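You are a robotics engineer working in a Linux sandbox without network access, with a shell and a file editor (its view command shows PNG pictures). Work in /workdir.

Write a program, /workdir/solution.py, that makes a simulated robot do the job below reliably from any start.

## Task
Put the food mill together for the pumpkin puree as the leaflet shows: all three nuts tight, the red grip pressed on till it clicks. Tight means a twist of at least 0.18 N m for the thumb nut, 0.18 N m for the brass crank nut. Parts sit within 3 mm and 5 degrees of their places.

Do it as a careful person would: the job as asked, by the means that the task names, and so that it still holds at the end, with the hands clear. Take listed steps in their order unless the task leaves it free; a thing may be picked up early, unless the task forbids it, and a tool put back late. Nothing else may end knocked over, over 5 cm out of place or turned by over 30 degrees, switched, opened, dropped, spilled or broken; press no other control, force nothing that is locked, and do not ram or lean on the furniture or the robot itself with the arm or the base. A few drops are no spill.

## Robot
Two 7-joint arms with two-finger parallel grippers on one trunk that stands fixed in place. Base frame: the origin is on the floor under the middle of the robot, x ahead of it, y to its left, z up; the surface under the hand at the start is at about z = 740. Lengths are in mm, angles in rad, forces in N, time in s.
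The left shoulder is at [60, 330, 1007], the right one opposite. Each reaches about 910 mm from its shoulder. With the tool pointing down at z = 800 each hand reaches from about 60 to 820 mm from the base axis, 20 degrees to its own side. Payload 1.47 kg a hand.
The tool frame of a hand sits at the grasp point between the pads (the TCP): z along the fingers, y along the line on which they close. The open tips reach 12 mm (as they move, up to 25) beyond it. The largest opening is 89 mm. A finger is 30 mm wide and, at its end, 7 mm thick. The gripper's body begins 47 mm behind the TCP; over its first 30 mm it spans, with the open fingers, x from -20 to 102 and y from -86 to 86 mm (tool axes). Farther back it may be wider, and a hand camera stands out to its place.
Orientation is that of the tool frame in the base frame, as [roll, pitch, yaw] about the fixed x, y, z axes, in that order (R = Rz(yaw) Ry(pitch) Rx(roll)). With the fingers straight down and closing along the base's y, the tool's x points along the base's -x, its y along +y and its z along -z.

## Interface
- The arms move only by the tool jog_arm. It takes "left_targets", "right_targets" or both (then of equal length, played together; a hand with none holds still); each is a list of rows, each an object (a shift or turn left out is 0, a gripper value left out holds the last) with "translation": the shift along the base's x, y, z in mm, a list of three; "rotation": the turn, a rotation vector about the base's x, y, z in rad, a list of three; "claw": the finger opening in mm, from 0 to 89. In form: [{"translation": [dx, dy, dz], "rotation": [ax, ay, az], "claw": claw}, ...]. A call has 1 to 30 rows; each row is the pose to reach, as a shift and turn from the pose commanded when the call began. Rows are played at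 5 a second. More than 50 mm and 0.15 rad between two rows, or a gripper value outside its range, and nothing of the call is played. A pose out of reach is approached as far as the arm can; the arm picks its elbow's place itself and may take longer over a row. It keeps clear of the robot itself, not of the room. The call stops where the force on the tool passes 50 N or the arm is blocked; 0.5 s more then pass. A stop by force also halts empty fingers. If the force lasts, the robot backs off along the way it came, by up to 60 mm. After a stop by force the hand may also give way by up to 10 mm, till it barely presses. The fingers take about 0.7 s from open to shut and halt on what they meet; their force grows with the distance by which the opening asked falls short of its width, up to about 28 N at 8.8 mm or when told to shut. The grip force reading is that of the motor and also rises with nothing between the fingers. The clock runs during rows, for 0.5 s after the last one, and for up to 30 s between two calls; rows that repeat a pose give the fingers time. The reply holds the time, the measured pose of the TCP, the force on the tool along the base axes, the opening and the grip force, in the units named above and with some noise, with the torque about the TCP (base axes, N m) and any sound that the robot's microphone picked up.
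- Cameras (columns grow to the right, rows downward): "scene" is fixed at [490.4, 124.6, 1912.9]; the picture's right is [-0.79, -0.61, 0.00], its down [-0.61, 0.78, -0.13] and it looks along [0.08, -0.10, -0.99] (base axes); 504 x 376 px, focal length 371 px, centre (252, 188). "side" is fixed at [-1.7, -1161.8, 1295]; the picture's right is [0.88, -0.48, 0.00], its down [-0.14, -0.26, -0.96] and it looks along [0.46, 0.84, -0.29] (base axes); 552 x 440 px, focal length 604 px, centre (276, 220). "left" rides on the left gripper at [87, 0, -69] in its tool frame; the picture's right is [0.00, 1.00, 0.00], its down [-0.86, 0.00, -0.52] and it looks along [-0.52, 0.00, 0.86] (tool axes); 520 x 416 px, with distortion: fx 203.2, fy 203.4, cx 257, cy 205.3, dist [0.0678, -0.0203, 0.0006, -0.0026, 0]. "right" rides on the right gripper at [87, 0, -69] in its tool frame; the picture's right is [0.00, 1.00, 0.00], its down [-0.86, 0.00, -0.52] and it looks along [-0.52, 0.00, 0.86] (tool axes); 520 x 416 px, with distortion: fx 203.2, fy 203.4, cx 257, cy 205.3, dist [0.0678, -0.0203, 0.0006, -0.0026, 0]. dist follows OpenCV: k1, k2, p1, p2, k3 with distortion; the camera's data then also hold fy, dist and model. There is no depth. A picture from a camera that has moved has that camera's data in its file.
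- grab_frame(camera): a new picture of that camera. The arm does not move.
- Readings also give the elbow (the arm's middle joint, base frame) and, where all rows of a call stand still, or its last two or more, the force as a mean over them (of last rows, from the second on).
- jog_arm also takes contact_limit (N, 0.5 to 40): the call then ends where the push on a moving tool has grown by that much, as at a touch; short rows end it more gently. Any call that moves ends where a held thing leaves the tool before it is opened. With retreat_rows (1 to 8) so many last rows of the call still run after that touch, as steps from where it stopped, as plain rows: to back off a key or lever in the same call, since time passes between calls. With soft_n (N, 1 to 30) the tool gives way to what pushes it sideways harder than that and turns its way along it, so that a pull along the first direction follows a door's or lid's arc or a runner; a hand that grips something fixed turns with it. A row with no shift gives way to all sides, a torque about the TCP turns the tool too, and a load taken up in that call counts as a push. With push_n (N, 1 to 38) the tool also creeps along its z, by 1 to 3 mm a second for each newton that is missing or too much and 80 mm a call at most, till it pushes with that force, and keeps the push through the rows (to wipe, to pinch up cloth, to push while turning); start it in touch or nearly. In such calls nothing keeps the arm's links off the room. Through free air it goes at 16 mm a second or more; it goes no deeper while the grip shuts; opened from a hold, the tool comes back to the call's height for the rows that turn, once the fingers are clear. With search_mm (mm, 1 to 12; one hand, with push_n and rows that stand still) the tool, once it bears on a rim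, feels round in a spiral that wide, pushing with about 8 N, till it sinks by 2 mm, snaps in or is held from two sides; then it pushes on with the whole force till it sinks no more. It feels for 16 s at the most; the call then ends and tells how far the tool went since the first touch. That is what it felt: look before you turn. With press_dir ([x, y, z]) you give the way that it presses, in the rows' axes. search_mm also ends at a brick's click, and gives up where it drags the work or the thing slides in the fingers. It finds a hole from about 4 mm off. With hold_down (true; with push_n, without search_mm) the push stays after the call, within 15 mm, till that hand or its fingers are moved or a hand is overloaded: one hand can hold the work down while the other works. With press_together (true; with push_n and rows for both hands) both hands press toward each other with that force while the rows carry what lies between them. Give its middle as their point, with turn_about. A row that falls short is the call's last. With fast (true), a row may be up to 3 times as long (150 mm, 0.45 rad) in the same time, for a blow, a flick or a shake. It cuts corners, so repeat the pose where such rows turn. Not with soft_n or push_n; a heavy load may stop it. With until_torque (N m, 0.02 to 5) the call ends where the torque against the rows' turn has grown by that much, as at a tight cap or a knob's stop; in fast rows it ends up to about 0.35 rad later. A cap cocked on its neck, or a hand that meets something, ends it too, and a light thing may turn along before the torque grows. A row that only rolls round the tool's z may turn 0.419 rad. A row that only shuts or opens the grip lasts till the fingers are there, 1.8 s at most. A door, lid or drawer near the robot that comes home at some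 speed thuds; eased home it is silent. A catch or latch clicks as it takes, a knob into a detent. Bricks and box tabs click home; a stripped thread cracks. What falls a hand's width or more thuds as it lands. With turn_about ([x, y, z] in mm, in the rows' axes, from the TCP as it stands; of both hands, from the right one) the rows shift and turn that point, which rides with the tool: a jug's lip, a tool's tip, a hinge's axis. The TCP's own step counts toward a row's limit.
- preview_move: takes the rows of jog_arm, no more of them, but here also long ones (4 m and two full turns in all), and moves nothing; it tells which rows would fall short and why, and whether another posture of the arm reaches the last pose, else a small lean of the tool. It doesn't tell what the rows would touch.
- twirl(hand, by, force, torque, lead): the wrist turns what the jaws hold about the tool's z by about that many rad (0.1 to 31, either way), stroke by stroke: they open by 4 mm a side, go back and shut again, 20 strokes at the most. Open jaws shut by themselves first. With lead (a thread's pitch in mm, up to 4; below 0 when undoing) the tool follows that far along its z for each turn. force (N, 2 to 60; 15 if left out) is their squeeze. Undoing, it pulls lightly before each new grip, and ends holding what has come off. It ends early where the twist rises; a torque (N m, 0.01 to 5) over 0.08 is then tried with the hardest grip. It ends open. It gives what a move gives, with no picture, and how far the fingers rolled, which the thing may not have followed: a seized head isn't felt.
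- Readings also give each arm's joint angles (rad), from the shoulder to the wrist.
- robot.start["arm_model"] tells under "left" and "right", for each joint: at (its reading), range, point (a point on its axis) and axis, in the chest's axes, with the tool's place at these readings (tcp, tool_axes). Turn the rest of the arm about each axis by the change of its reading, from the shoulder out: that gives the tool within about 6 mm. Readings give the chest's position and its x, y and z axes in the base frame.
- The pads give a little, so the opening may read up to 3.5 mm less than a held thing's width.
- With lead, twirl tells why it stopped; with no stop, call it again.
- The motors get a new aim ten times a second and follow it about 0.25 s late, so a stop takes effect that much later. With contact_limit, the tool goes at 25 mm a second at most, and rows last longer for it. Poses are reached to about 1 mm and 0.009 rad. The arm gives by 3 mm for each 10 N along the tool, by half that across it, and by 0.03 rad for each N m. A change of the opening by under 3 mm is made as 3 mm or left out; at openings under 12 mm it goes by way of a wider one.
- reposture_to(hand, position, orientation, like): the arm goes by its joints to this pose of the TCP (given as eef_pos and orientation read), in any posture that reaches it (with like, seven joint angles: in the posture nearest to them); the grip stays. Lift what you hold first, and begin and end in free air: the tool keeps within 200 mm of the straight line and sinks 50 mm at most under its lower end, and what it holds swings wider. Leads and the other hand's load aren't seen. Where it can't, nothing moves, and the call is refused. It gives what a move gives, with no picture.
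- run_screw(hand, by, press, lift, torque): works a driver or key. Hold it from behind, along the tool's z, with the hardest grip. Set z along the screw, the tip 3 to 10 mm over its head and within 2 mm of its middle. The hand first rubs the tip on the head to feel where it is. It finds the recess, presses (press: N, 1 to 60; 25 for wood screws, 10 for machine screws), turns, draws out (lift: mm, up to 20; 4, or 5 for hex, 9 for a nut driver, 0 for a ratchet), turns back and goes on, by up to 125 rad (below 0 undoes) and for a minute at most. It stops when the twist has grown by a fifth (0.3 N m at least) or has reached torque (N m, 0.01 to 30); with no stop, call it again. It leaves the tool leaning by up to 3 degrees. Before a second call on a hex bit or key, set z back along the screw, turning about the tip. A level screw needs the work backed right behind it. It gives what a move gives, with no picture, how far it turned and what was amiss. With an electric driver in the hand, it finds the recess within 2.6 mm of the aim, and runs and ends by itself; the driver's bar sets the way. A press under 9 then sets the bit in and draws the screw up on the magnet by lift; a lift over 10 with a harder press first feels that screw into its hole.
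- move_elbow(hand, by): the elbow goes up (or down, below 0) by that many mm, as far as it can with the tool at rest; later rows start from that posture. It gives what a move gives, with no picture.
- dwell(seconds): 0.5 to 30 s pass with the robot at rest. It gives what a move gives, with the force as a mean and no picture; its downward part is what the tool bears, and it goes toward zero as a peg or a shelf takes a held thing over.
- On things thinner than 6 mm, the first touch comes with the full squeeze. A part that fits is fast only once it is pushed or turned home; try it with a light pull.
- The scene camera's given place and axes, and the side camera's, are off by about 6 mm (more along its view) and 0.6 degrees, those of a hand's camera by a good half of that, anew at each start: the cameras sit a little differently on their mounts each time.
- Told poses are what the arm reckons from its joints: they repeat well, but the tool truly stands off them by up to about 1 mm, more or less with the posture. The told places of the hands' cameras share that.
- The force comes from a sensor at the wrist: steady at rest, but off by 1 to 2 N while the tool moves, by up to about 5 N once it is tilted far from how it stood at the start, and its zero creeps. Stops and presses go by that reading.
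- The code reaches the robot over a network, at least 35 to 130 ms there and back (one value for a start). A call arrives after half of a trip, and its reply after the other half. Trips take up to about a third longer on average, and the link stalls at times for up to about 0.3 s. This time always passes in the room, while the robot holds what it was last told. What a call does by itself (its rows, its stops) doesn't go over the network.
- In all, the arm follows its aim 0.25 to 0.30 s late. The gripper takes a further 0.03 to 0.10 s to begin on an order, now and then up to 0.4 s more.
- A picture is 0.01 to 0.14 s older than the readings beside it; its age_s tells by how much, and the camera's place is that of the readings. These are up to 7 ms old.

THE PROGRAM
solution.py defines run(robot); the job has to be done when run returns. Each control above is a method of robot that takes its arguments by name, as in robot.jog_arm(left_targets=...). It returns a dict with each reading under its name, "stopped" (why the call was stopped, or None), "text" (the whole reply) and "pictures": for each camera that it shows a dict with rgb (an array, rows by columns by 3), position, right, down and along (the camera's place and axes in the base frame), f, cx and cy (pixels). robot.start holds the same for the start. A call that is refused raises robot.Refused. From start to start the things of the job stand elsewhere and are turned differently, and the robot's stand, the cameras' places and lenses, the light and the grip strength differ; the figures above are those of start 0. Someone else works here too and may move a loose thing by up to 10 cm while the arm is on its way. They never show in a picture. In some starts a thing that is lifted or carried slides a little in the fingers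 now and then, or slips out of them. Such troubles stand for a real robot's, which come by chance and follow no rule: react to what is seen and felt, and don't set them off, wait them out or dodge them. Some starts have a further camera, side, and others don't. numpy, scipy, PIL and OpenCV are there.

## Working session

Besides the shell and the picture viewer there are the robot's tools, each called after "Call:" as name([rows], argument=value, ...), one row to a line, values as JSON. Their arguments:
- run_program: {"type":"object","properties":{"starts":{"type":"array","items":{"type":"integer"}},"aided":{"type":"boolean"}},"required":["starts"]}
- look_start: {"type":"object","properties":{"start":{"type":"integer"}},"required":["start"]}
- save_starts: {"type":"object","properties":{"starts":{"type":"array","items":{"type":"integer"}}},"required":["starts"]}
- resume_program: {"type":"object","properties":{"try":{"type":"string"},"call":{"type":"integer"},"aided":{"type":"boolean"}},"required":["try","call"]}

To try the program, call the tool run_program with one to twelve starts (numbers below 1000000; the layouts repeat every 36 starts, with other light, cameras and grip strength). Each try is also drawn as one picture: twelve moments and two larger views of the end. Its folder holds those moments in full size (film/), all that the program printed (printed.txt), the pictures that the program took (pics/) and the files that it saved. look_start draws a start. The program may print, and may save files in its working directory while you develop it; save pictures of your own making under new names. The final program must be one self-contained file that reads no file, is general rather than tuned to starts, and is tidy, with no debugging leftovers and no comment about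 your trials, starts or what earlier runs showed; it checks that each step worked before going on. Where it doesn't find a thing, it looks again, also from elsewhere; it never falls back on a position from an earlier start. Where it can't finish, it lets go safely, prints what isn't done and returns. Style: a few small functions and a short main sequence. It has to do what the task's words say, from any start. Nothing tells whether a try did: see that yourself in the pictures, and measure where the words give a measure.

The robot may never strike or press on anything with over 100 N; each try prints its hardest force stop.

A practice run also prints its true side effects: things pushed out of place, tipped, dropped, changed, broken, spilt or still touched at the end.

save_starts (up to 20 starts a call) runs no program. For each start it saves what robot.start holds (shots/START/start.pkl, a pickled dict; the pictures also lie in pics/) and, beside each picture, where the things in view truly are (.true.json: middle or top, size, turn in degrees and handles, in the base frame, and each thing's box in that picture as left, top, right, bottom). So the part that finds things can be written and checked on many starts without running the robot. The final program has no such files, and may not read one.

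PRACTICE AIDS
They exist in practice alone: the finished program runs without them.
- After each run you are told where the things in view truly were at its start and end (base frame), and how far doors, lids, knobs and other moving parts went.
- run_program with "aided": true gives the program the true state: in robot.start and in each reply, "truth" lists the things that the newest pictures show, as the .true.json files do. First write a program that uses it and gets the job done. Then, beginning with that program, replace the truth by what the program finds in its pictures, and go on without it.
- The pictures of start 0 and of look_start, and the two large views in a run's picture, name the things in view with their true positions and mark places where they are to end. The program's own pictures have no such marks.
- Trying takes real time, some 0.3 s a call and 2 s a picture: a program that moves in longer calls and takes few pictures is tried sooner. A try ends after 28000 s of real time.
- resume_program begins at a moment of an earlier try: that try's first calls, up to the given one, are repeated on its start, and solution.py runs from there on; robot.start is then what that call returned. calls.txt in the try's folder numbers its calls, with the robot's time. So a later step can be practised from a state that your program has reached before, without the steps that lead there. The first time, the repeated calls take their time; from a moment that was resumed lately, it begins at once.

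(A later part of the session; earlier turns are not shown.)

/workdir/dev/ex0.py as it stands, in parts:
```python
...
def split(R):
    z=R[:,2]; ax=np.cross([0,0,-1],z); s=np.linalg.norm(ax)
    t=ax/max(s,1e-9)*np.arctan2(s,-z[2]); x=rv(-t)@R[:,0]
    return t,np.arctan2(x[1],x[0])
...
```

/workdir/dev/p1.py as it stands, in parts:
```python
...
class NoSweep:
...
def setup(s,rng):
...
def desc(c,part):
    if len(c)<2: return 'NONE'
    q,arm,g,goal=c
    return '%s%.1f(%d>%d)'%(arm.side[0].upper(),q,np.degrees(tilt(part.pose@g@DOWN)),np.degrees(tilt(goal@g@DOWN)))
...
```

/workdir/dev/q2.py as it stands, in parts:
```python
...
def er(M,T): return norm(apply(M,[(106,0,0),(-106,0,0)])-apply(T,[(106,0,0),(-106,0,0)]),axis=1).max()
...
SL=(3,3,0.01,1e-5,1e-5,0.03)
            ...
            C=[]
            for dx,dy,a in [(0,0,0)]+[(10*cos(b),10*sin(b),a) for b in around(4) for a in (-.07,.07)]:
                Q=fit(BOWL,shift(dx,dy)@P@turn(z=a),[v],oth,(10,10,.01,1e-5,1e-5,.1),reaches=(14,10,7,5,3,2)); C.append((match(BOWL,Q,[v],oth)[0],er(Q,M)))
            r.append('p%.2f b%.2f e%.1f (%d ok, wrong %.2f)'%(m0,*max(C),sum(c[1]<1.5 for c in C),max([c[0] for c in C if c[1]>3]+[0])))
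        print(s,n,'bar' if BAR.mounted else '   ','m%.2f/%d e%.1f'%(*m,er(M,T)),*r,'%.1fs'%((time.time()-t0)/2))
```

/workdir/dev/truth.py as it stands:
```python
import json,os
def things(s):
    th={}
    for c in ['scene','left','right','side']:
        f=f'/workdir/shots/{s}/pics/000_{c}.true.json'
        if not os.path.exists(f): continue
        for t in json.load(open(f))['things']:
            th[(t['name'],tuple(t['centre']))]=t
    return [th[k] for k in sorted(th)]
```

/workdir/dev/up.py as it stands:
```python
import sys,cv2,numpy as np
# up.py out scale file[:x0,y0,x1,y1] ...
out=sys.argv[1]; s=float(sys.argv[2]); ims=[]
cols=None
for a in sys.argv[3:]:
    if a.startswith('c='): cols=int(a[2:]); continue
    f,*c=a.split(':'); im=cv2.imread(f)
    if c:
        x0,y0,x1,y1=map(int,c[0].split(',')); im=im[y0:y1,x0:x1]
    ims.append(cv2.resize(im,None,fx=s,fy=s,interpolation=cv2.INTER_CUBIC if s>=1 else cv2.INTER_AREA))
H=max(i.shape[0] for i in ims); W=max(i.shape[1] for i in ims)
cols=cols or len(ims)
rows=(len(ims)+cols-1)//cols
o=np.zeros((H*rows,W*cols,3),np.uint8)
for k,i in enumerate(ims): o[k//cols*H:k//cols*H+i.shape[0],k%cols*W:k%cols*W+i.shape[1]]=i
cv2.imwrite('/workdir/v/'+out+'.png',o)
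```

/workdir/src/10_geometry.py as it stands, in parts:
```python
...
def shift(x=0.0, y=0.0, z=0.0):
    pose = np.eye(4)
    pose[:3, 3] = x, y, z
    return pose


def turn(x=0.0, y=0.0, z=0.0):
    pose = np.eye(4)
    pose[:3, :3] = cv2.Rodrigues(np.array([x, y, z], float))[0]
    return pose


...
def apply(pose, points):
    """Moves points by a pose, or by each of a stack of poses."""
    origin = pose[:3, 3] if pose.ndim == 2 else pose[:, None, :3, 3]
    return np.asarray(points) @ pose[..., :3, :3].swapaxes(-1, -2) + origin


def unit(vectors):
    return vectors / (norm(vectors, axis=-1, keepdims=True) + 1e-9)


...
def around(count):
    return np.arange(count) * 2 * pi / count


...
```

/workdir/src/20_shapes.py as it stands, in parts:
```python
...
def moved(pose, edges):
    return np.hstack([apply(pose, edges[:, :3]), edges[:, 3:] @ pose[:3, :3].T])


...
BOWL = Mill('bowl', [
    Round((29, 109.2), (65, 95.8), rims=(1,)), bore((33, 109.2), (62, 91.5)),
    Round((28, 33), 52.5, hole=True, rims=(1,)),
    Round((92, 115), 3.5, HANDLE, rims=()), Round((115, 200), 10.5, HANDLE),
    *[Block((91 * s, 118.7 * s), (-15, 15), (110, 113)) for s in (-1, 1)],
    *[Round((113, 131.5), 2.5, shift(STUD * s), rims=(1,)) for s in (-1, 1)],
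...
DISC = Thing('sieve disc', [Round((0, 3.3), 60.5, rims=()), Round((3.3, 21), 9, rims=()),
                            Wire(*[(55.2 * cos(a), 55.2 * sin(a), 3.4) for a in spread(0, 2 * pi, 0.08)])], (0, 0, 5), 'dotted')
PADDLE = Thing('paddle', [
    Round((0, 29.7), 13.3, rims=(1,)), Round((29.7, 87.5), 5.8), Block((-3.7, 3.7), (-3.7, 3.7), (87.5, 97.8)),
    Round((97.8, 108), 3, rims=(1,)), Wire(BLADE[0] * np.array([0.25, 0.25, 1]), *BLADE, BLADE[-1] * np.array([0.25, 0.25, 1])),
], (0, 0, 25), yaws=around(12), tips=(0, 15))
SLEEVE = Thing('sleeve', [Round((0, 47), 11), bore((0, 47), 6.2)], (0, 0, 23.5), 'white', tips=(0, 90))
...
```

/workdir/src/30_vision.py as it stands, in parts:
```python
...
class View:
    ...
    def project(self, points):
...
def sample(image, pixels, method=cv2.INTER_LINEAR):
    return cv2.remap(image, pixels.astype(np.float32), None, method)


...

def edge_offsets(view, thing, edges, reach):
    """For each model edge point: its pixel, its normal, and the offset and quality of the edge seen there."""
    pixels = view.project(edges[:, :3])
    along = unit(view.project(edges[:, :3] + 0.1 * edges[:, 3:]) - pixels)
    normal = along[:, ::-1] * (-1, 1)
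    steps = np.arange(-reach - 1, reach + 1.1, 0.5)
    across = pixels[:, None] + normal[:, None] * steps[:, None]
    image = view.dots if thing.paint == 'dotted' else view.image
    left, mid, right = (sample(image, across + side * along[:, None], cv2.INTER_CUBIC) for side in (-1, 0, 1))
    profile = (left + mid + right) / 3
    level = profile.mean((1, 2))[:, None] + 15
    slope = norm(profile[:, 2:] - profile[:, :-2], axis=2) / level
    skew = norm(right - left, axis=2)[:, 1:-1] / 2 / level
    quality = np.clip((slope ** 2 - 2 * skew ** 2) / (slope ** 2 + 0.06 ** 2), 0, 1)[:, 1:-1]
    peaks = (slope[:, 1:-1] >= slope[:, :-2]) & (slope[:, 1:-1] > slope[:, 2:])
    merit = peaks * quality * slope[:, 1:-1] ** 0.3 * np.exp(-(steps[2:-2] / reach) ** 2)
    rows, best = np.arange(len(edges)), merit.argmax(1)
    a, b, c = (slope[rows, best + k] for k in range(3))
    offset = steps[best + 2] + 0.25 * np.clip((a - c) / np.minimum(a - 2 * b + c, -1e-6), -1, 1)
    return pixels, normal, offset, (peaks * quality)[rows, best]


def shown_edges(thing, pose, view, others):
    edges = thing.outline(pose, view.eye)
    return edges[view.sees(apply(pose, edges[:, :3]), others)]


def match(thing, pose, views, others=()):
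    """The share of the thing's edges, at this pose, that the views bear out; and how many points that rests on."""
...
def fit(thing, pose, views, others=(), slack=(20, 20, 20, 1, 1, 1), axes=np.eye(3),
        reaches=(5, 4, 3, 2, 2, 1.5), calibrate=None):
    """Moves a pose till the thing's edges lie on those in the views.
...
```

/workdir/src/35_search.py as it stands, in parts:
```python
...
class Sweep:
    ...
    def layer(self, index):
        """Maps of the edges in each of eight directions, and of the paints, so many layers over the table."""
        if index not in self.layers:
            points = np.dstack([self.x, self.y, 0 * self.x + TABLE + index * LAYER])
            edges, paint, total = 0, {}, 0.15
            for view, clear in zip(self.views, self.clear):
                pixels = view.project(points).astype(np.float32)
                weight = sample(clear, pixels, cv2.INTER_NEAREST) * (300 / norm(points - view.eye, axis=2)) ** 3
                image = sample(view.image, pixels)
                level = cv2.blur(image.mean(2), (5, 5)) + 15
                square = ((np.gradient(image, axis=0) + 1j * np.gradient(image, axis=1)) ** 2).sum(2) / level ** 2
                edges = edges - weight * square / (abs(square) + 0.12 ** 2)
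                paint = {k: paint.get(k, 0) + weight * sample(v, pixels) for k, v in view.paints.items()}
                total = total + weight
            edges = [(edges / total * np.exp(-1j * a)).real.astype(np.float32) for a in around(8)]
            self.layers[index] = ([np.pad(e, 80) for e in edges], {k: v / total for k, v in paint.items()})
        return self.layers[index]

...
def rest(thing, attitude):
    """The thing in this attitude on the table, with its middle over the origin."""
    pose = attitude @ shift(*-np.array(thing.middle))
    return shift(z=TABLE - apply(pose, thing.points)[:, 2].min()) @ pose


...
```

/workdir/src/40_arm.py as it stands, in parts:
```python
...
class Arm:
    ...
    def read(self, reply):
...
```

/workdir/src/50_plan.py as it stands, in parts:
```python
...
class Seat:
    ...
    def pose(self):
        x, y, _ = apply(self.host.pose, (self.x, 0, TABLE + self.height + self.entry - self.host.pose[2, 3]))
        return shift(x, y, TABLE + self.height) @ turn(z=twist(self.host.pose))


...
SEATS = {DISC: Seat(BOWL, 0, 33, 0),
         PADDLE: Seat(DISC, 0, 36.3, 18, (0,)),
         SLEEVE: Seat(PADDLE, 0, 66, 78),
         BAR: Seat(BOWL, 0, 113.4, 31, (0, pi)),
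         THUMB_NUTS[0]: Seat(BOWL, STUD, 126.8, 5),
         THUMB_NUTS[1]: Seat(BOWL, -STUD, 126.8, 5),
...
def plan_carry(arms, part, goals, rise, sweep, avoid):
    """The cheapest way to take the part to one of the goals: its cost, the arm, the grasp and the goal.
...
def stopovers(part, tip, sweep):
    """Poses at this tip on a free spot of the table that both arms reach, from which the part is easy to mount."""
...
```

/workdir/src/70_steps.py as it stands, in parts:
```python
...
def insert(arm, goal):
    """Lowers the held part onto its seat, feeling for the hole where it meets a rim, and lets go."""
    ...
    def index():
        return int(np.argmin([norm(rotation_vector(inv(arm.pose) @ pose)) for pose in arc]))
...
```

```bash
cd /workdir && python3 - <<'EOF'
p='src/30_vision.py'; s=open(p).read()
s=s.replace('''def edge_offsets(''','''def edge_field(image, faint):
    """The edges as complex numbers: at twice the angle of their run, and of size a half where they are so faint."""
    level = cv2.blur(image.mean(2), (5, 5)) + 15
    square = ((np.gradient(image, axis=0) + 1j * np.gradient(image, axis=1)) ** 2).sum(2) / level ** 2
    return -square / (abs(square) + faint ** 2)


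def edge_offsets(''')
s+='''

def likeliest(thing, pose, views, others, changes, count):
    """Of the poses that these changes make of pose, so many whose edges run best along those in the views."""
    total = np.zeros(len(changes))
    for view in views:
        edges = moved(pose, shown_edges(thing, pose, view, others))
        if len(edges):
            edges = edges[::len(edges) // 150 + 1]
            run = unit(view.project(edges[:, :3] + 0.1 * edges[:, 3:]) - view.project(edges[:, :3])) @ (1j, 1)
            field = edge_field(view.image, 0.04) * view.clear
            field = cv2.GaussianBlur(np.dstack([field.real, field.imag]).astype(np.float32), (0, 0), 1)
            total += (sample(field, view.project(apply(changes, edges[:, :3]))) @ (1, -1j) @ run ** 2).real
    return changes[total.argsort()[::-1][:count]] @ pose
'''
open(p,'w').write(s)
p='src/35_search.py'; s=open(p).read()
s=s.replace('''                image = sample(view.image, pixels)
                level = cv2.blur(image.mean(2), (5, 5)) + 15
                square = ((np.gradient(image, axis=0) + 1j * np.gradient(image, axis=1)) ** 2).sum(2) / level ** 2
                edges = edges - weight * square / (abs(square) + 0.12 ** 2)
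''','''                edges = edges + weight * edge_field(sample(view.image, pixels), 0.12)
''')
open(p,'w').write(s)
s=open('dev/q2.py').read()
a=s.index("            for dx,dy,a in"); b=s.index("            r.append(")
s=s[:a]+"""            for Q in likeliest(BOWL,P,[v],oth,P@GRID@inv(P),4):
                Q=fit(BOWL,Q,[v],oth,SL); C.append((match(BOWL,Q,[v],oth)[0],er(Q,M)))
"""+s[b:]
s=s.replace("SL=(","GRID=np.array([shift(x,y) for x in range(-18,19,2) for y in range(-18,19,2)])[:,None]@np.array([turn(z=a) for a in np.arange(-.16,.161,.02)]); GRID=GRID.reshape(-1,4,4)\nSL=(")
open('dev/q2.py','w').write(s)
EOF
export OMP_NUM_THREADS=1 OPENBLAS_NUM_THREADS=1; python3 dev/q2.py 12 23 > /tmp/a.txt & python3 dev/q2.py 16 28 > /tmp/b.txt; wait; cat /tmp/a.txt /tmp/b.txt | sed -E 's/ \([^)]*\)//g' | paste - -
```

```text
12 53     m0.50/396 e1.7 p0.09 b0.50 e0.1 p0.11 b0.51 e0.1 0.5s	12 55     m0.17/41 e0.3 p0.15 b0.22 e14.5 p0.14 b0.30 e10.5 0.4s
12 60     m0.46/240 e1.6 p0.13 b0.47 e0.2 p0.13 b0.47 e0.1 0.5s	12 76     m0.60/309 e2.9 p0.13 b0.60 e0.0 p0.12 b0.60 e0.0 0.5s
12 78     m0.49/290 e2.6 p0.08 b0.50 e0.5 p0.10 b0.51 e0.5 0.5s	12 83     m0.55/301 e2.6 p0.09 b0.55 e0.1 p0.13 b0.55 e0.2 0.5s
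12 103     m0.53/413 e2.7 p0.11 b0.53 e0.0 p0.12 b0.53 e0.0 0.5s	12 105     m0.52/401 e2.7 p0.10 b0.52 e0.0 p0.11 b0.52 e0.0 0.7s
12 110     m0.46/391 e2.5 p0.08 b0.47 e0.3 p0.13 b0.47 e0.4 0.8s	12 127     m0.48/202 e1.4 p0.16 b0.48 e0.1 p0.10 b0.48 e0.0 0.5s
12 129     m0.51/201 e1.4 p0.08 b0.53 e0.2 p0.13 b0.52 e0.2 0.5s	12 134     m0.49/313 e2.0 p0.11 b0.50 e0.0 p0.26 b0.50 e0.0 0.5s
12 150 bar m0.43/310 e2.7 p0.08 b0.43 e0.1 p0.08 b0.43 e0.0 0.6s	12 163 bar m0.59/486 e2.0 p0.15 b0.59 e0.0 p0.15 b0.59 e0.0 0.7s
12 179 bar m0.44/298 e1.9 p0.20 b0.44 e0.0 p0.12 b0.44 e0.0 0.8s	12 181 bar m0.44/256 e1.9 p0.10 b0.44 e0.1 p0.07 b0.44 e0.1 0.8s
12 186 bar m0.45/252 e2.2 p0.17 b0.45 e0.0 p0.10 b0.45 e0.1 0.8s	12 189 bar m0.45/247 e2.0 p0.10 b0.45 e0.1 p0.11 b0.45 e0.1 0.6s
12 255 bar m0.45/349 e2.1 p0.19 b0.45 e0.0 p0.14 b0.45 e0.0 0.6s	23 53     m0.58/386 e2.4 p0.08 b0.58 e0.0 p0.09 b0.58 e0.0 0.4s
23 55     m0.43/32 e1.4 p0.17 b0.34 e8.7 p0.14 b0.29 e23.2 0.4s	23 60     m0.50/224 e2.4 p0.13 b0.51 e0.0 p0.08 b0.50 e0.1 0.4s
23 76     m0.63/313 e0.4 p0.14 b0.63 e0.0 p0.20 b0.63 e0.0 0.4s	23 78     m0.59/261 e0.9 p0.13 b0.60 e0.1 p0.12 b0.59 e0.0 0.5s
23 83     m0.59/346 e0.7 p0.08 b0.59 e0.0 p0.14 b0.59 e0.0 0.7s	23 102     m0.63/472 e0.9 p0.12 b0.64 e0.0 p0.17 b0.64 e0.0 0.7s
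23 138     m0.53/417 e0.7 p0.11 b0.53 e0.0 p0.21 b0.53 e0.0 0.6s	23 140     m0.51/407 e0.6 p0.14 b0.51 e0.0 p0.07 b0.51 e0.0 0.7s
23 146     m0.43/387 e0.6 p0.05 b0.43 e0.0 p0.06 b0.43 e0.0 0.7s	23 162     m0.72/200 e2.2 p0.05 b0.72 e0.0 p0.08 b0.72 e0.0 0.5s
23 164     m0.67/186 e2.4 p0.13 b0.67 e0.0 p0.07 b0.67 e0.0 0.5s	23 172     m0.60/221 e2.2 p0.15 b0.60 e0.0 p0.07 b0.60 e0.0 0.5s
16 54     m0.57/393 e1.5 p0.08 b0.57 e0.0 p0.18 b0.57 e0.0 0.5s	16 56     m0.46/59 e2.1 p0.14 b0.19 e11.0 p0.08 b0.19 e11.3 0.4s
16 61     m0.46/313 e1.3 p0.09 b0.47 e0.1 p0.07 b0.47 e0.1 0.4s	16 77     m0.58/387 e1.8 p0.17 b0.58 e0.2 p0.06 b0.58 e0.2 0.5s
16 79     m0.53/361 e1.3 p0.10 b0.53 e0.1 p0.05 b0.53 e0.1 0.7s	16 84     m0.54/405 e1.7 p0.17 b0.55 e0.1 p0.09 b0.55 e0.1 0.7s
16 99     m0.56/426 e1.4 p0.08 b0.56 e0.0 p0.15 b0.56 e0.0 0.6s	16 101     m0.57/412 e1.5 p0.15 b0.57 e0.0 p0.09 b0.57 e0.0 0.6s
16 106     m0.51/411 e1.5 p0.13 b0.51 e0.1 p0.10 b0.51 e0.1 0.7s	16 122     m0.69/195 e2.0 p0.11 b0.69 e0.0 p0.10 b0.69 e0.0 0.7s
16 124     m0.60/184 e2.1 p0.10 b0.60 e0.0 p0.09 b0.60 e0.0 0.7s	16 130     m0.61/208 e1.3 p0.09 b0.49 e19.8 p0.15 b0.61 e0.0 0.7s
16 146 bar m0.41/350 e3.1 p0.09 b0.48 e2.8 p0.09 b0.48 e2.7 0.9s	16 148 bar m0.40/297 e1.9 p0.08 b0.48 e4.0 p0.10 b0.48 e4.2 1.1s
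16 154 bar m0.43/293 e2.3 p0.17 b0.43 e1.5 p0.21 b0.43 e1.5 0.9s	16 158 bar m0.44/261 e2.0 p0.07 b0.44 e0.1 p0.11 b0.44 e0.1 0.8s
16 219 bar m0.53/187 e3.9 p0.17 b0.54 e2.3 p0.12 b0.54 e1.1 0.6s	28 52     m0.59/384 e0.9 p0.14 b0.59 e0.0 p0.09 b0.59 e0.0 0.6s
28 54     m0.46/27 e0.7 p0.11 b0.31 e21.0 p0.09 b0.35 e6.0 0.4s	28 59     m0.57/230 e0.7 p0.07 b0.56 e0.0 p0.10 b0.56 e0.2 0.4s
28 76     m0.68/315 e2.3 p0.12 b0.68 e0.0 p0.08 b0.68 e0.0 0.4s	28 78     m0.70/234 e2.0 p0.08 b0.70 e0.0 p0.08 b0.70 e0.0 0.5s
28 83     m0.59/358 e2.0 p0.11 b0.59 e0.0 p0.16 b0.59 e0.1 0.5s	28 98     m0.54/399 e1.8 p0.17 b0.54 e0.0 p0.12 b0.54 e0.0 0.5s
28 100     m0.52/386 e1.8 p0.08 b0.52 e0.0 p0.17 b0.52 e0.1 0.5s	28 105     m0.42/371 e1.6 p0.09 b0.43 e0.4 p0.08 b0.43 e0.4 0.5s
28 122     m0.62/236 e1.6 p0.10 b0.62 e0.0 p0.07 b0.62 e0.0 0.6s	28 124     m0.55/255 e1.4 p0.13 b0.58 e0.4 p0.13 b0.58 e0.4 0.8s
28 129     m0.54/345 e1.4 p0.10 b0.55 e0.0 p0.11 b0.55 e0.0 0.8s	28 145 bar m0.46/344 e1.4 p0.11 b0.45 e0.3 p0.06 b0.46 e0.3 0.9s
28 147 bar m0.47/299 e1.6 p0.08 b0.47 e0.1 p0.08 b0.47 e0.1 0.7s	28 153 bar m0.48/305 e1.7 p0.20 b0.48 e0.1 p0.05 b0.48 e0.0 0.6s
28 156 bar m0.52/266 e1.6 p0.14 b0.53 e0.0 p0.13 b0.53 e0.0 0.6s	
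```

```bash
cd /workdir && for s in 0 12 16 28 23; do echo == $s; grep -E 'refit_part' runs/017_start$s/log.txt | sed -E 's/ +/ /g; s/w[0-9]+ //; s/= refit_part//; s/ t[0-9]+ / /; s/ \[[^]]*\] y/ y/' | cut -c1-90 | paste - - ; done; sed -n '/run_down/,$p' runs/017_start28/log.txt | grep ' \. ' | sed -E 's/ +/ /g; s/ q \[.*//; s/w[0-9]+ //' | sed -n '1,14p;40,70p'
```

```text
== 0
 59  m0.57/87 sieve disc y-14.1 t0.2 ERR [ 1. 0.8 -0.9] (y-118 t0)	 87  m0.72/31 sieve disc y-14.7 t0.1 ERR [ 0.4 -0.6 -0.9] (y-118 t0)
 89  m0.68/38 sieve disc y-14.9 t0.3 ERR [ 0.9 -0.6 -1.1] (y-118 t0)	 94  m0.59/239 paddle y-13.6 t0.0 ERR [ 0.3 1.1 -0.1] (y-13 t0)
 109  m0.65/248 paddle y-13.3 t0.5 ERR [ 0.2 1.1 -0.5] (y-13 t0)	 111  m0.69/223 paddle y-13.1 t0.6 ERR [ 0.3 1.1 -0.7] (y-13 t0)
 116  m0.54/75 sleeve y-15.6 t0.4 ERR [ 0.5 -0.5 -0.6] (y23 t0)	 139  m0.48/89 cross bar y-89.9 t0.1 ERR [ 0.2 1.4 -0.6] (y-90 t0)
 163  m0.66/60 first thumb nut y-45.3 t0.0 ERR [ 1.4 -0.3 1.1] (y-103 t0)	 166  m0.66/60 first thumb nut y-45.3 t0.1 ERR [ 1. -0.2 0.9] (y-103 t0)
== 12
 60  m0.57/87 sieve disc y-14.0 t0.3 ERR [ 1.4 -0.9 -1.1] (y-72 t0)	 76  m0.63/24 sieve disc y-14.1 t0.3 ERR [-1.1 1.4 -1.1] (y-72 t0)
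 78  m0.66/37 sieve disc y-13.8 t0.1 ERR [-0.4 1.9 -1.3] (y-72 t0)	 83  m0.57/242 paddle y-14.3 t0.2 ERR [-0.7 2.9 0. ] (y-14 t0)
 103  m0.56/238 paddle y-13.7 t0.4 ERR [-0.9 2.9 -0.2] (y-14 t0)	 105  m0.61/203 paddle y-13.8 t0.8 ERR [-1.2 2.9 -0.3] (y-14 t0)
 110  m0.42/74 sleeve y-133.8 t0.2 ERR [-0.8 2.2 -0.6] (y11 t0)	 134  m0.52/141 cross bar y90.4 t0.1 ERR [ 0.9 -0.9 -0.7] (y-90 t0)
 186  m0.59/59 first thumb nut y14.5 t0.1 ERR [0.1 1.8 0.9] (y142 t0)	 189  m0.60/60 first thumb nut y14.0 t0.1 ERR [0.4 2. 0.6] (y142 t0)
== 16
 61  m0.53/86 sieve disc y-27.1 t0.4 ERR [ 0.4 1.8 -1. ] (y-122 t0)	 77  m0.62/27 sieve disc y-27.2 t0.3 ERR [ 1. 1.9 -1.1] (y-122 t0)
 79  m0.61/39 sieve disc y-27.3 t0.0 ERR [ 1.3 1.9 -1.2] (y-122 t0)	 84  m0.62/247 paddle y-25.5 t0.6 ERR [ 1.9 3.7 -0.3] (y-25 t0)
 99  m0.61/247 paddle y-25.5 t0.5 ERR [ 1.8 3.4 -0.6] (y-25 t0)	 101  m0.65/223 paddle y-25.8 t0.0 ERR [ 1.8 3.1 -0.7] (y-25 t0)
 106  m0.59/76 sleeve y-70.1 t0.4 ERR [ 1.8 1.9 -0.6] (y-16 t0)	 130  m0.53/91 cross bar y96.4 t0.0 ERR [-0.7 -0.2 -0.6] (y-84 t0)
 154  m0.66/59 first thumb nut y3.9 t0.1 ERR [1.8 1.6 1.2] (y-179 t0)	 158  m0.60/60 first thumb nut y3.6 t0.0 ERR [2.2 1.6 1. ] (y-179 t0)
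== 28
 59  m0.59/86 sieve disc y-30.8 t0.2 ERR [-0.6 0.8 -1. ] (y-142 t0)	 76  m0.65/28 sieve disc y-30.7 t0.3 ERR [-1. 2.4 -1.1] (y-142 t0)
 78  m0.62/34 sieve disc y-30.6 t0.2 ERR [-1.2 1.9 -1.2] (y-142 t0)	 83  m0.51/251 paddle y-30.2 t0.5 ERR [-0.3 3. -0.2] (y-30 t0)
 98  m0.64/251 paddle y-30.1 t0.5 ERR [ 0.7 2.7 -0.5] (y-30 t0)	 100  m0.64/229 paddle y-30.1 t0.4 ERR [ 0.6 2.5 -0.5] (y-30 t0)
 105  m0.55/75 sleeve y119.7 t0.6 ERR [ 1.1 1.5 -0.6] (y36 t0)	 129  m0.59/142 cross bar y88.7 t0.1 ERR [-0.8 0.3 -0.8] (y89 t0)
 153  m0.63/59 first thumb nut y87.3 t0.1 ERR [1.1 1.5 0.9] (y54 t0)	 156  m0.60/59 first thumb nut y87.9 t0.1 ERR [1.8 1.6 0.8] (y54 t0)
== 23
 60  m0.62/87 sieve disc y-13.5 t0.2 ERR [-0.5 0. -1. ] (y-111 t0)	 76  m0.67/29 sieve disc y-14.1 t0.2 ERR [ 1.4 -0.5 -1. ] (y-111 t0)
 78  m0.65/34 sieve disc y-14.0 t0.1 ERR [ 1.2 0.2 -1.1] (y-111 t0)	 83  m0.56/257 paddle y-13.5 t0.9 ERR [ 1.1 1.9 -0.2] (y-13 t0)
 138  m0.62/246 paddle y-13.6 t0.6 ERR [ 1.4 1.4 -0.3] (y-13 t0)	 140  m0.64/225 paddle y-13.6 t0.9 ERR [ 1.7 1.5 -0.6] (y-13 t0)
 146  m0.32/73 sleeve y-59.3 t0.8 ERR [ 2.6 1. -0.4] (y11 t0)	 184  m0.54/328 cross bar y-88.4 t0.1 ERR [ 1. 0.4 -0.7] (y-88 t0)
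 154 t264 . r rep [ 604.7 -176.8 939.4] [-179.9 0.2 15.4] F [-0.1, 0.1, 0.1] T [-0.01, -0.02, 0.0] g 42.8
 155 t264 . r 2 [ 605.7 -178.4 923.3] [-179.9 0. 15.4] F [-0.2, -0.1, 0.3] T [0.02, -0.03, 0.0] g 42.8
 157 t268 . r 12 {'contact_limit': 4} [ 605.2 -176.8 887.9] [-179.9 0. 15.4] F [-0.1, 0.0, 0.1] T [0.0, -0.02, 0.0] g 42.8
 158 t270 . r 8 [ 606.4 -178.4 888.2] [179.5 -0.2 152.6] F [0.0, -0.1, 0.1] T [0.02, 0.0, 0.0] g 42.8
 159 t271 . r 2 [ 606.3 -179. 888.1] [179.6 -0.2 152.6] F [-0.4, -2.3, 0.5] T [-0.03, -0.01, -0.01] g 25.5
 160 t272 . r 13 {'until_torque': 0.12} [ 606.2 -178.9 888.1] [-179.9 0.2 147.2] F [-0.3, -1.8, 1.1] T [0.01, 0.01, 0.02] g 25.5
 161 t274 . r 3 [ 606.2 -178.9 888. ] [-179.9 0.1 147.1] F [-0.3, -0.1, 0.0] T [0.01, -0.03, 0.01] g 37.2
 162 t275 . r 3 [ 606.1 -176.9 888.3] [-179.9 0.1 152.5] F [-0.2, 0.0, 0.1] T [0.01, -0.03, 0.0] g 37.2
 163 t276 . r 2 [ 606. -177.8 888.6] [-179.8 0.1 152.4] F [-0.9, -2.0, 0.3] T [-0.03, 0.01, 0.0] g 24.9
 164 t283 . r 30 {'until_torque': 0.25} [ 605.7 -177.4 888. ] [179.5 -0.1 -68.4] F [-1.6, -3.3, 1.0] T [0.03, -0.09, 0.02] g 24.9
 165 t285 . r 7 {'until_torque': 0.25} [ 605.8 -177.2 888.2] [-179.8 0.1 -121.8] F [0.4, -1.4, 0.1] T [0.06, 0.0, 0.0] g 24.9
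 166 t286 . r 3 [ 605.7 -176.9 888.3] [-179.8 0.1 -121.7] F [-0.2, -0.1, 0.1] T [0.01, -0.04, 0.0] g 37.5
 167 t293 . r 30 [ 605.5 -177. 888.4] [179.9 -0.2 99.2] F [-0.2, 0.1, 0.0] T [-0.02, -0.04, -0.01] g 37.5
 168 t295 . r 8 [ 606.3 -178.2 887.9] [-180. 0.1 152.5] F [-0.1, -0.1, 0.2] T [0.03, -0.01, 0.0] g 37.5
 194 t384 . r 30 {'until_torque': 0.25} [ 606.4 -181. 889.4] [179.9 -0.5 -68.6] F [-1.8, -6.7, 2.0] T [-0.05, -0.11, 0.04] g 24.4
 195 t386 . r 7 {'until_torque': 0.25} [ 604.7 -177.2 887.9] [ 180. 0. -121.9] F [-3.8, -5.5, 3.6] T [-0.09, 0.21, 0.01] g 24.4
 196 t387 . r 3 [ 605.6 -173.4 888.7] [-179.9 0.5 -121.4] F [-0.2, 0.2, 0.0] T [-0.03, -0.03, 0.0] g 37.2
 197 t394 . r 30 [ 606.1 -177.5 888.5] [179.9 -0.2 99. ] F [-0.3, -0.2, -0.1] T [0.02, -0.05, 0.01] g 37.2
 198 t396 . r 8 [ 605.4 -177.8 888.5] [-179.9 0.2 152.6] F [-0.2, 0.0, 0.1] T [0.0, -0.03, 0.0] g 37.2
 199 t397 . r 2 [ 605.5 -176.4 888.9] [180. 0.2 152.6] F [0.1, 2.7, 0.3] T [-0.03, -0.05, 0.0] g 24.9
 200 t404 . r 30 {'until_torque': 0.25} [ 605.3 -176.9 888.1] [179.8 0.2 -68.4] F [0.2, 4.3, 0.0] T [0.02, 0.04, 0.01] g 24.1
 201 t406 . r 7 {'until_torque': 0.25} [ 606.1 -177.7 887.9] [-179.9 -0.4 -122. ] F [0.5, 2.7, 0.1] T [0.15, 0.14, 0.0] g 24.1
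 202 t407 . r 3 [ 605.9 -179.1 887.9] [-179.9 -0.4 -122. ] F [-0.3, 0.0, 0.0] T [0.0, -0.04, -0.01] g 37.2
 203 t414 . r 30 [ 606.1 -177.3 887.9] [-179.9 0.1 99.4] F [-0.4, 0.0, -0.1] T [0.0, -0.04, 0.0] g 37.2
 204 t416 . r 8 [ 605.9 -177.8 888.4] [-179.7 0.2 152.5] F [-0.2, -0.1, -0.1] T [0.01, -0.03, 0.0] g 37.2
 205 t417 . r 2 [ 605.7 -178.7 888.6] [-179.7 0.2 152.4] F [-0.3, -2.0, 0.1] T [-0.02, -0.03, 0.0] g 24.9
 206 t424 . r 30 {'until_torque': 0.25} [ 606.4 -177.9 887.9] [-180. -0.2 -68.1] F [-1.6, -3.8, 0.4] T [0.13, -0.09, 0.01] g 24.1
 207 t426 . r 7 {'until_torque': 0.25} [ 604.4 -177.1 887.5] [ 179.9 -0.3 -121.7] F [-2.7, -3.0, 0.1] T [0.05, -0.04, 0.23] g 24.1
 208 t428 . r 3 [ 605.5 -175.8 888.4] [ 179.8 0. -121.9] F [-0.1, -0.1, 0.0] T [0.01, -0.01, 0.0] g 37.2
 209 t434 . r 30 [ 605.9 -177.1 888. ] [179.9 0. 99. ] F [-0.3, -0.3, 0.1] T [0.03, -0.04, 0.0] g 37.2
 210 t436 . r 8 [ 605.2 -177.3 888.6] [-179.9 0.2 152.6] F [-0.3, -0.2, -0.1] T [0.02, -0.04, 0.0] g 37.2
 211 t437 . r 2 [ 605.1 -177.8 888.7] [-179.9 0.2 152.4] F [-1.9, -1.5, 1.0] T [-0.14, -0.04, -0.07] g 24.9
 212 t444 . r 30 {'until_torque': 0.25} [ 605.1 -178.9 887.8] [179.7 -0.2 -67.9] F [-4.5, -3.9, 2.0] T [-0.04, 0.09, 0.43] g 25.2
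 213 t446 . r 7 {'until_torque': 0.25} [ 606.7 -175.1 887.9] [-180. 0.2 -122. ] F [-3.4, -0.2, 0.1] T [0.02, 0.0, 0.31] g 26.0
 214 t447 . r 3 [ 606.9 -175.7 888. ] [-179.5 0.1 -122.1] F [-0.3, -0.2, 0.0] T [0.03, -0.03, 0.0] g 36.7
 215 t454 . r 30 [ 605.7 -177.2 888.5] [179.5 0. 99.2] F [0.0, -0.2, -0.1] T [0.01, -0.01, 0.0] g 36.7
 216 t456 . r 8 [ 605.8 -177.5 888.2] [-179.8 -0.1 152.5] F [-0.2, -0.1, 0.0] T [0.01, -0.03, 0.0] g 36.7
 217 t457 . r 2 [ 605.7 -176.5 888.5] [-179.9 -0.1 152.6] F [0.2, 2.8, 0.0] T [0.18, -0.11, 0.0] g 25.5
 218 t464 . r 30 {'until_torque': 0.25} [ 605. -180. 887.3] [-180. 0.2 -68. ] F [-3.1, -2.3, 0.9] T [-0.02, 0.11, 0.41] g 25.2
 219 t466 . r 7 {'until_torque': 0.25} [ 606.2 -174.8 887.8] [ 179.9 -0.1 -121.8] F [-3.0, 0.2, 0.0] T [0.0, 0.07, 0.31] g 25.5
 220 t468 . r 3 [ 607. -175.7 889. ] [-179.6 -0.2 -122.3] F [-0.2, -0.1, 0.0] T [0.0, -0.02, 0.0] g 36.7
 221 t474 . r 30 [ 606.3 -177.1 887.7] [179.9 0.3 99.2] F [-0.3, 0.0, -0.3] T [0.01, -0.04, 0.0] g 36.7
 222 t476 . r 8 [ 605.7 -178. 888.9] [179.7 -0.4 152.6] F [-0.3, -0.2, -0.2] T [0.02, -0.03, 0.0] g 36.7
 223 t478 . r 2 [ 605.7 -177.5 888.9] [179.6 -0.3 152.6] F [0.2, 0.5, 1.8] T [-0.1, 0.13, 0.03] g 25.5
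 224 t484 . r 30 {'until_torque': 0.25} [ 604.1 -179.4 887.7] [179.9 0. -67.8] F [-4.5, -3.3, 1.8] T [-0.07, 0.13, 0.52] g 24.9
```

```bash
cd /workdir && export OMP_NUM_THREADS=1 && python3 dev/p1.py 1 2 && python3 - <<'EOF'
import sys; sys.path.insert(0,'dev')
from truth import things
for s in (1,2,34):
    print(s,[(t['name'],t['centre'],t['tilt']) for t in things(s) if t['name']!='leaflet'])
EOF
```

```text
1 dis L0.7(7>7) | pad R0.3(0>0) | sle NONE/via90 NONE !!!!! | bar L2.0(4>4) | nut R0.8(7>7) arcr37/0 | nut R0.7(7>7) arcl37/0 | cra L1.8(15>15) | nut R1.1(24>24) arcr37/0 hold r lean72 az90 arc19/16 | gri L2.6(19>64) 7s
2 dis L0.7(7>7) | pad R0.4(0>0) | sle NONE/via90 NONE !!!!! | bar L1.2(0>0) | nut R0.9(15>15) arcr37/0 | nut R0.7(7>7) arcl37/0 | cra L1.3(0>0) | nut R1.1(24>23) arcl37/0 hold r lean64 az90 arc14/0 | gri L2.2(17>72) 10s
1 [('bearing sleeve', [747.0, -172.0, 750.0], 90), ('brass crank nut', [848.0, -342.0, 747.0], 0), ('clear panel cover', [655.0, -445.0, 768.0], 0), ('crank grip', [469.0, 247.0, 753.0], 83), ('cross bar', [701.0, 353.0, 758.0], 0), ('food mill bowl', [677.0, -35.0, 806.0], 0), ('mill crank', [646.0, 314.0, 767.0], 0), ('mill paddle', [625.0, -275.0, 802.0], 0), ('mill parts board', [665.0, -275.0, 750.0], 0), ('sieve disc', [474.0, 80.0, 750.0], 0), ('thumb nut', [475.0, -218.0, 747.0], 0), ('thumb nut', [725.0, -337.0, 755.0], 0)]
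2 [('bearing sleeve', [759.0, -210.0, 750.0], 90), ('brass crank nut', [863.0, -291.0, 747.0], 0), ('crank grip', [643.0, 248.0, 753.0], 82), ('cross bar', [597.0, 385.0, 758.0], 0), ('food mill bowl', [627.0, 16.0, 806.0], 0), ('mill crank', [711.0, 282.0, 752.0], 0), ('mill paddle', [631.0, -243.0, 802.0], 0), ('ribbed rest', [600.0, 360.0, 747.0], 0), ('sieve disc', [538.0, 213.0, 750.0], 0), ('thumb nut', [454.0, 38.0, 747.0], 0), ('thumb nut', [483.0, -236.0, 755.0], 0)]
34 [('bearing sleeve', [512.0, -316.0, 750.0], 90), ('brass crank nut', [605.0, -359.0, 747.0], 0), ('clear panel cover', [655.0, -445.0, 768.0], 0), ('crank grip', [732.0, 167.0, 753.0], 83), ('cross bar', [654.0, 323.0, 758.0], 0), ('food mill bowl', [677.0, -35.0, 806.0], 0), ('mill crank', [735.0, 371.0, 752.0], 0), ('mill paddle', [423.0, -38.0, 794.0], 0), ('mill parts board', [665.0, -275.0, 750.0], 0), ('sieve disc', [596.0, 167.0, 750.0], 0), ('thumb nut', [620.0, -218.0, 755.0], 0), ('thumb nut', [799.0, -258.0, 751.0], 37)]
```

```bash
cd /workdir && cat > dev/p2.py <<'EOF'
exec(open('/workdir/dev/p1.py').read().split("if __name__")[0])
for s in map(int,sys.argv[1:]):
    arms=setup(s,np.random.default_rng(s))
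    for t in DISC,PADDLE: t.pose=SEATS[t].pose
    t=SLEEVE; c0=t.place; se=SEATS[t]; goals=np.array([se.pose@turn(z=a) for a in se.spins]); o=[]
    for a in around(12):
        t.pose=shift(*c0[:2])@rest(t,turn(z=a)@turn(y=pi/2)); d='%d:'%np.degrees(a+.001)
        d+=desc(plan_carry(arms,t,goals,se.entry+25,NoSweep(),[]),t)
        d+=' self '+desc(plan_carry(arms,t,t.pose[None],0,NoSweep(),[]),t)
        for tip in (0,90): d+=' via%d '%tip+desc(plan_carry(arms,t,stopovers(t,tip,NoSweep()),40,NoSweep(),[]),t)
        print(s,d,flush=True)
EOF
export OMP_NUM_THREADS=1; python3 dev/p2.py 1 > /tmp/a.txt & python3 dev/p2.py 2 34 > /tmp/b.txt; wait; cat /tmp/a.txt /tmp/b.txt; python3 dev/up.py a 2 c=2 shots/1/pics/000_scene.png shots/2/pics/000_scene.png 2>&1 | tail -1
```

```text
1 0:NONE self NONE via0 NONE via90 NONE
1 30:NONE self NONE via0 NONE via90 NONE
1 60:NONE self NONE via0 NONE via90 NONE
1 90:NONE self NONE via0 NONE via90 NONE
1 120:NONE self NONE via0 NONE via90 NONE
1 150:NONE self NONE via0 NONE via90 NONE
1 180:NONE self NONE via0 NONE via90 NONE
1 210:NONE self NONE via0 NONE via90 NONE
1 240:R4.7(58>32) self R2.6(23>23) via0 R3.9(29>64) via90 R1.8(23>18)
1 270:R3.4(18>72) self R2.1(34>34) via0 R3.4(25>64) via90 R1.9(34>34)
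1 300:R4.5(29>64) self R3.0(23>23) via0 R3.6(29>64) via90 R2.6(23>23)
1 330:NONE self NONE via0 NONE via90 NONE
2 0:NONE self NONE via0 NONE via90 NONE
2 30:NONE self NONE via0 NONE via90 NONE
2 60:NONE self NONE via0 NONE via90 NONE
2 90:R4.6(29>64) self R2.1(23>23) via0 R3.8(29>64) via90 R1.6(23>18)
2 120:NONE self R1.6(18>18) via0 NONE via90 R1.5(23>18)
2 150:R5.6(29>64) self R1.4(23>23) via0 R4.8(29>64) via90 R1.2(23>18)
2 180:R3.2(58>32) self R1.3(23>23) via0 R3.0(58>32) via90 R1.2(23>18)
2 210:R3.2(58>32) self R1.2(23>23) via0 R3.1(58>32) via90 R1.1(23>18)
2 240:R3.2(18>72) self R1.2(23>23) via0 R3.1(25>64) via90 R1.2(23>18)
2 270:R3.2(18>72) self R1.4(23>23) via0 R3.1(25>64) via90 R1.2(23>18)
2 300:R4.5(29>64) self R1.6(23>23) via0 R3.6(29>64) via90 R1.3(23>18)
2 330:NONE self NONE via0 NONE via90 NONE
34 0:R3.0(18>72) self R1.9(23>23) via0 R2.9(25>64) via90 R2.0(23>23)
34 30:R3.0(18>72) self R1.9(23>23) via0 R3.2(25>64) via90 R2.0(23>23)
34 60:R3.0(18>72) self R1.4(23>23) via0 R3.2(25>64) via90 R1.3(23>18)
34 90:R3.1(18>72) self R1.3(23>23) via0 R3.0(25>64) via90 R1.2(23>18)
34 120:R3.1(18>72) self R1.3(23>23) via0 R3.0(25>64) via90 R1.2(23>18)
34 150:R3.2(58>32) self R1.2(23>23) via0 R3.0(58>32) via90 R1.1(23>18)
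34 180:R3.1(58>32) self R1.1(23>23) via0 R2.9(58>32) via90 R1.1(23>18)
34 210:R3.2(58>32) self R1.0(23>23) via0 R3.0(58>32) via90 R1.1(23>18)
34 240:R3.1(18>72) self R1.1(23>23) via0 R3.0(25>64) via90 R1.1(23>18)
34 270:R3.1(18>72) self R1.3(23>23) via0 R3.0(25>64) via90 R1.2(23>18)
34 300:R3.0(18>72) self R1.5(23>23) via0 R2.9(25>64) via90 R1.3(23>18)
34 330:R3.0(18>72) self R1.9(23>23) via0 R2.9(25>64) via90 R2.0(23>23)
```

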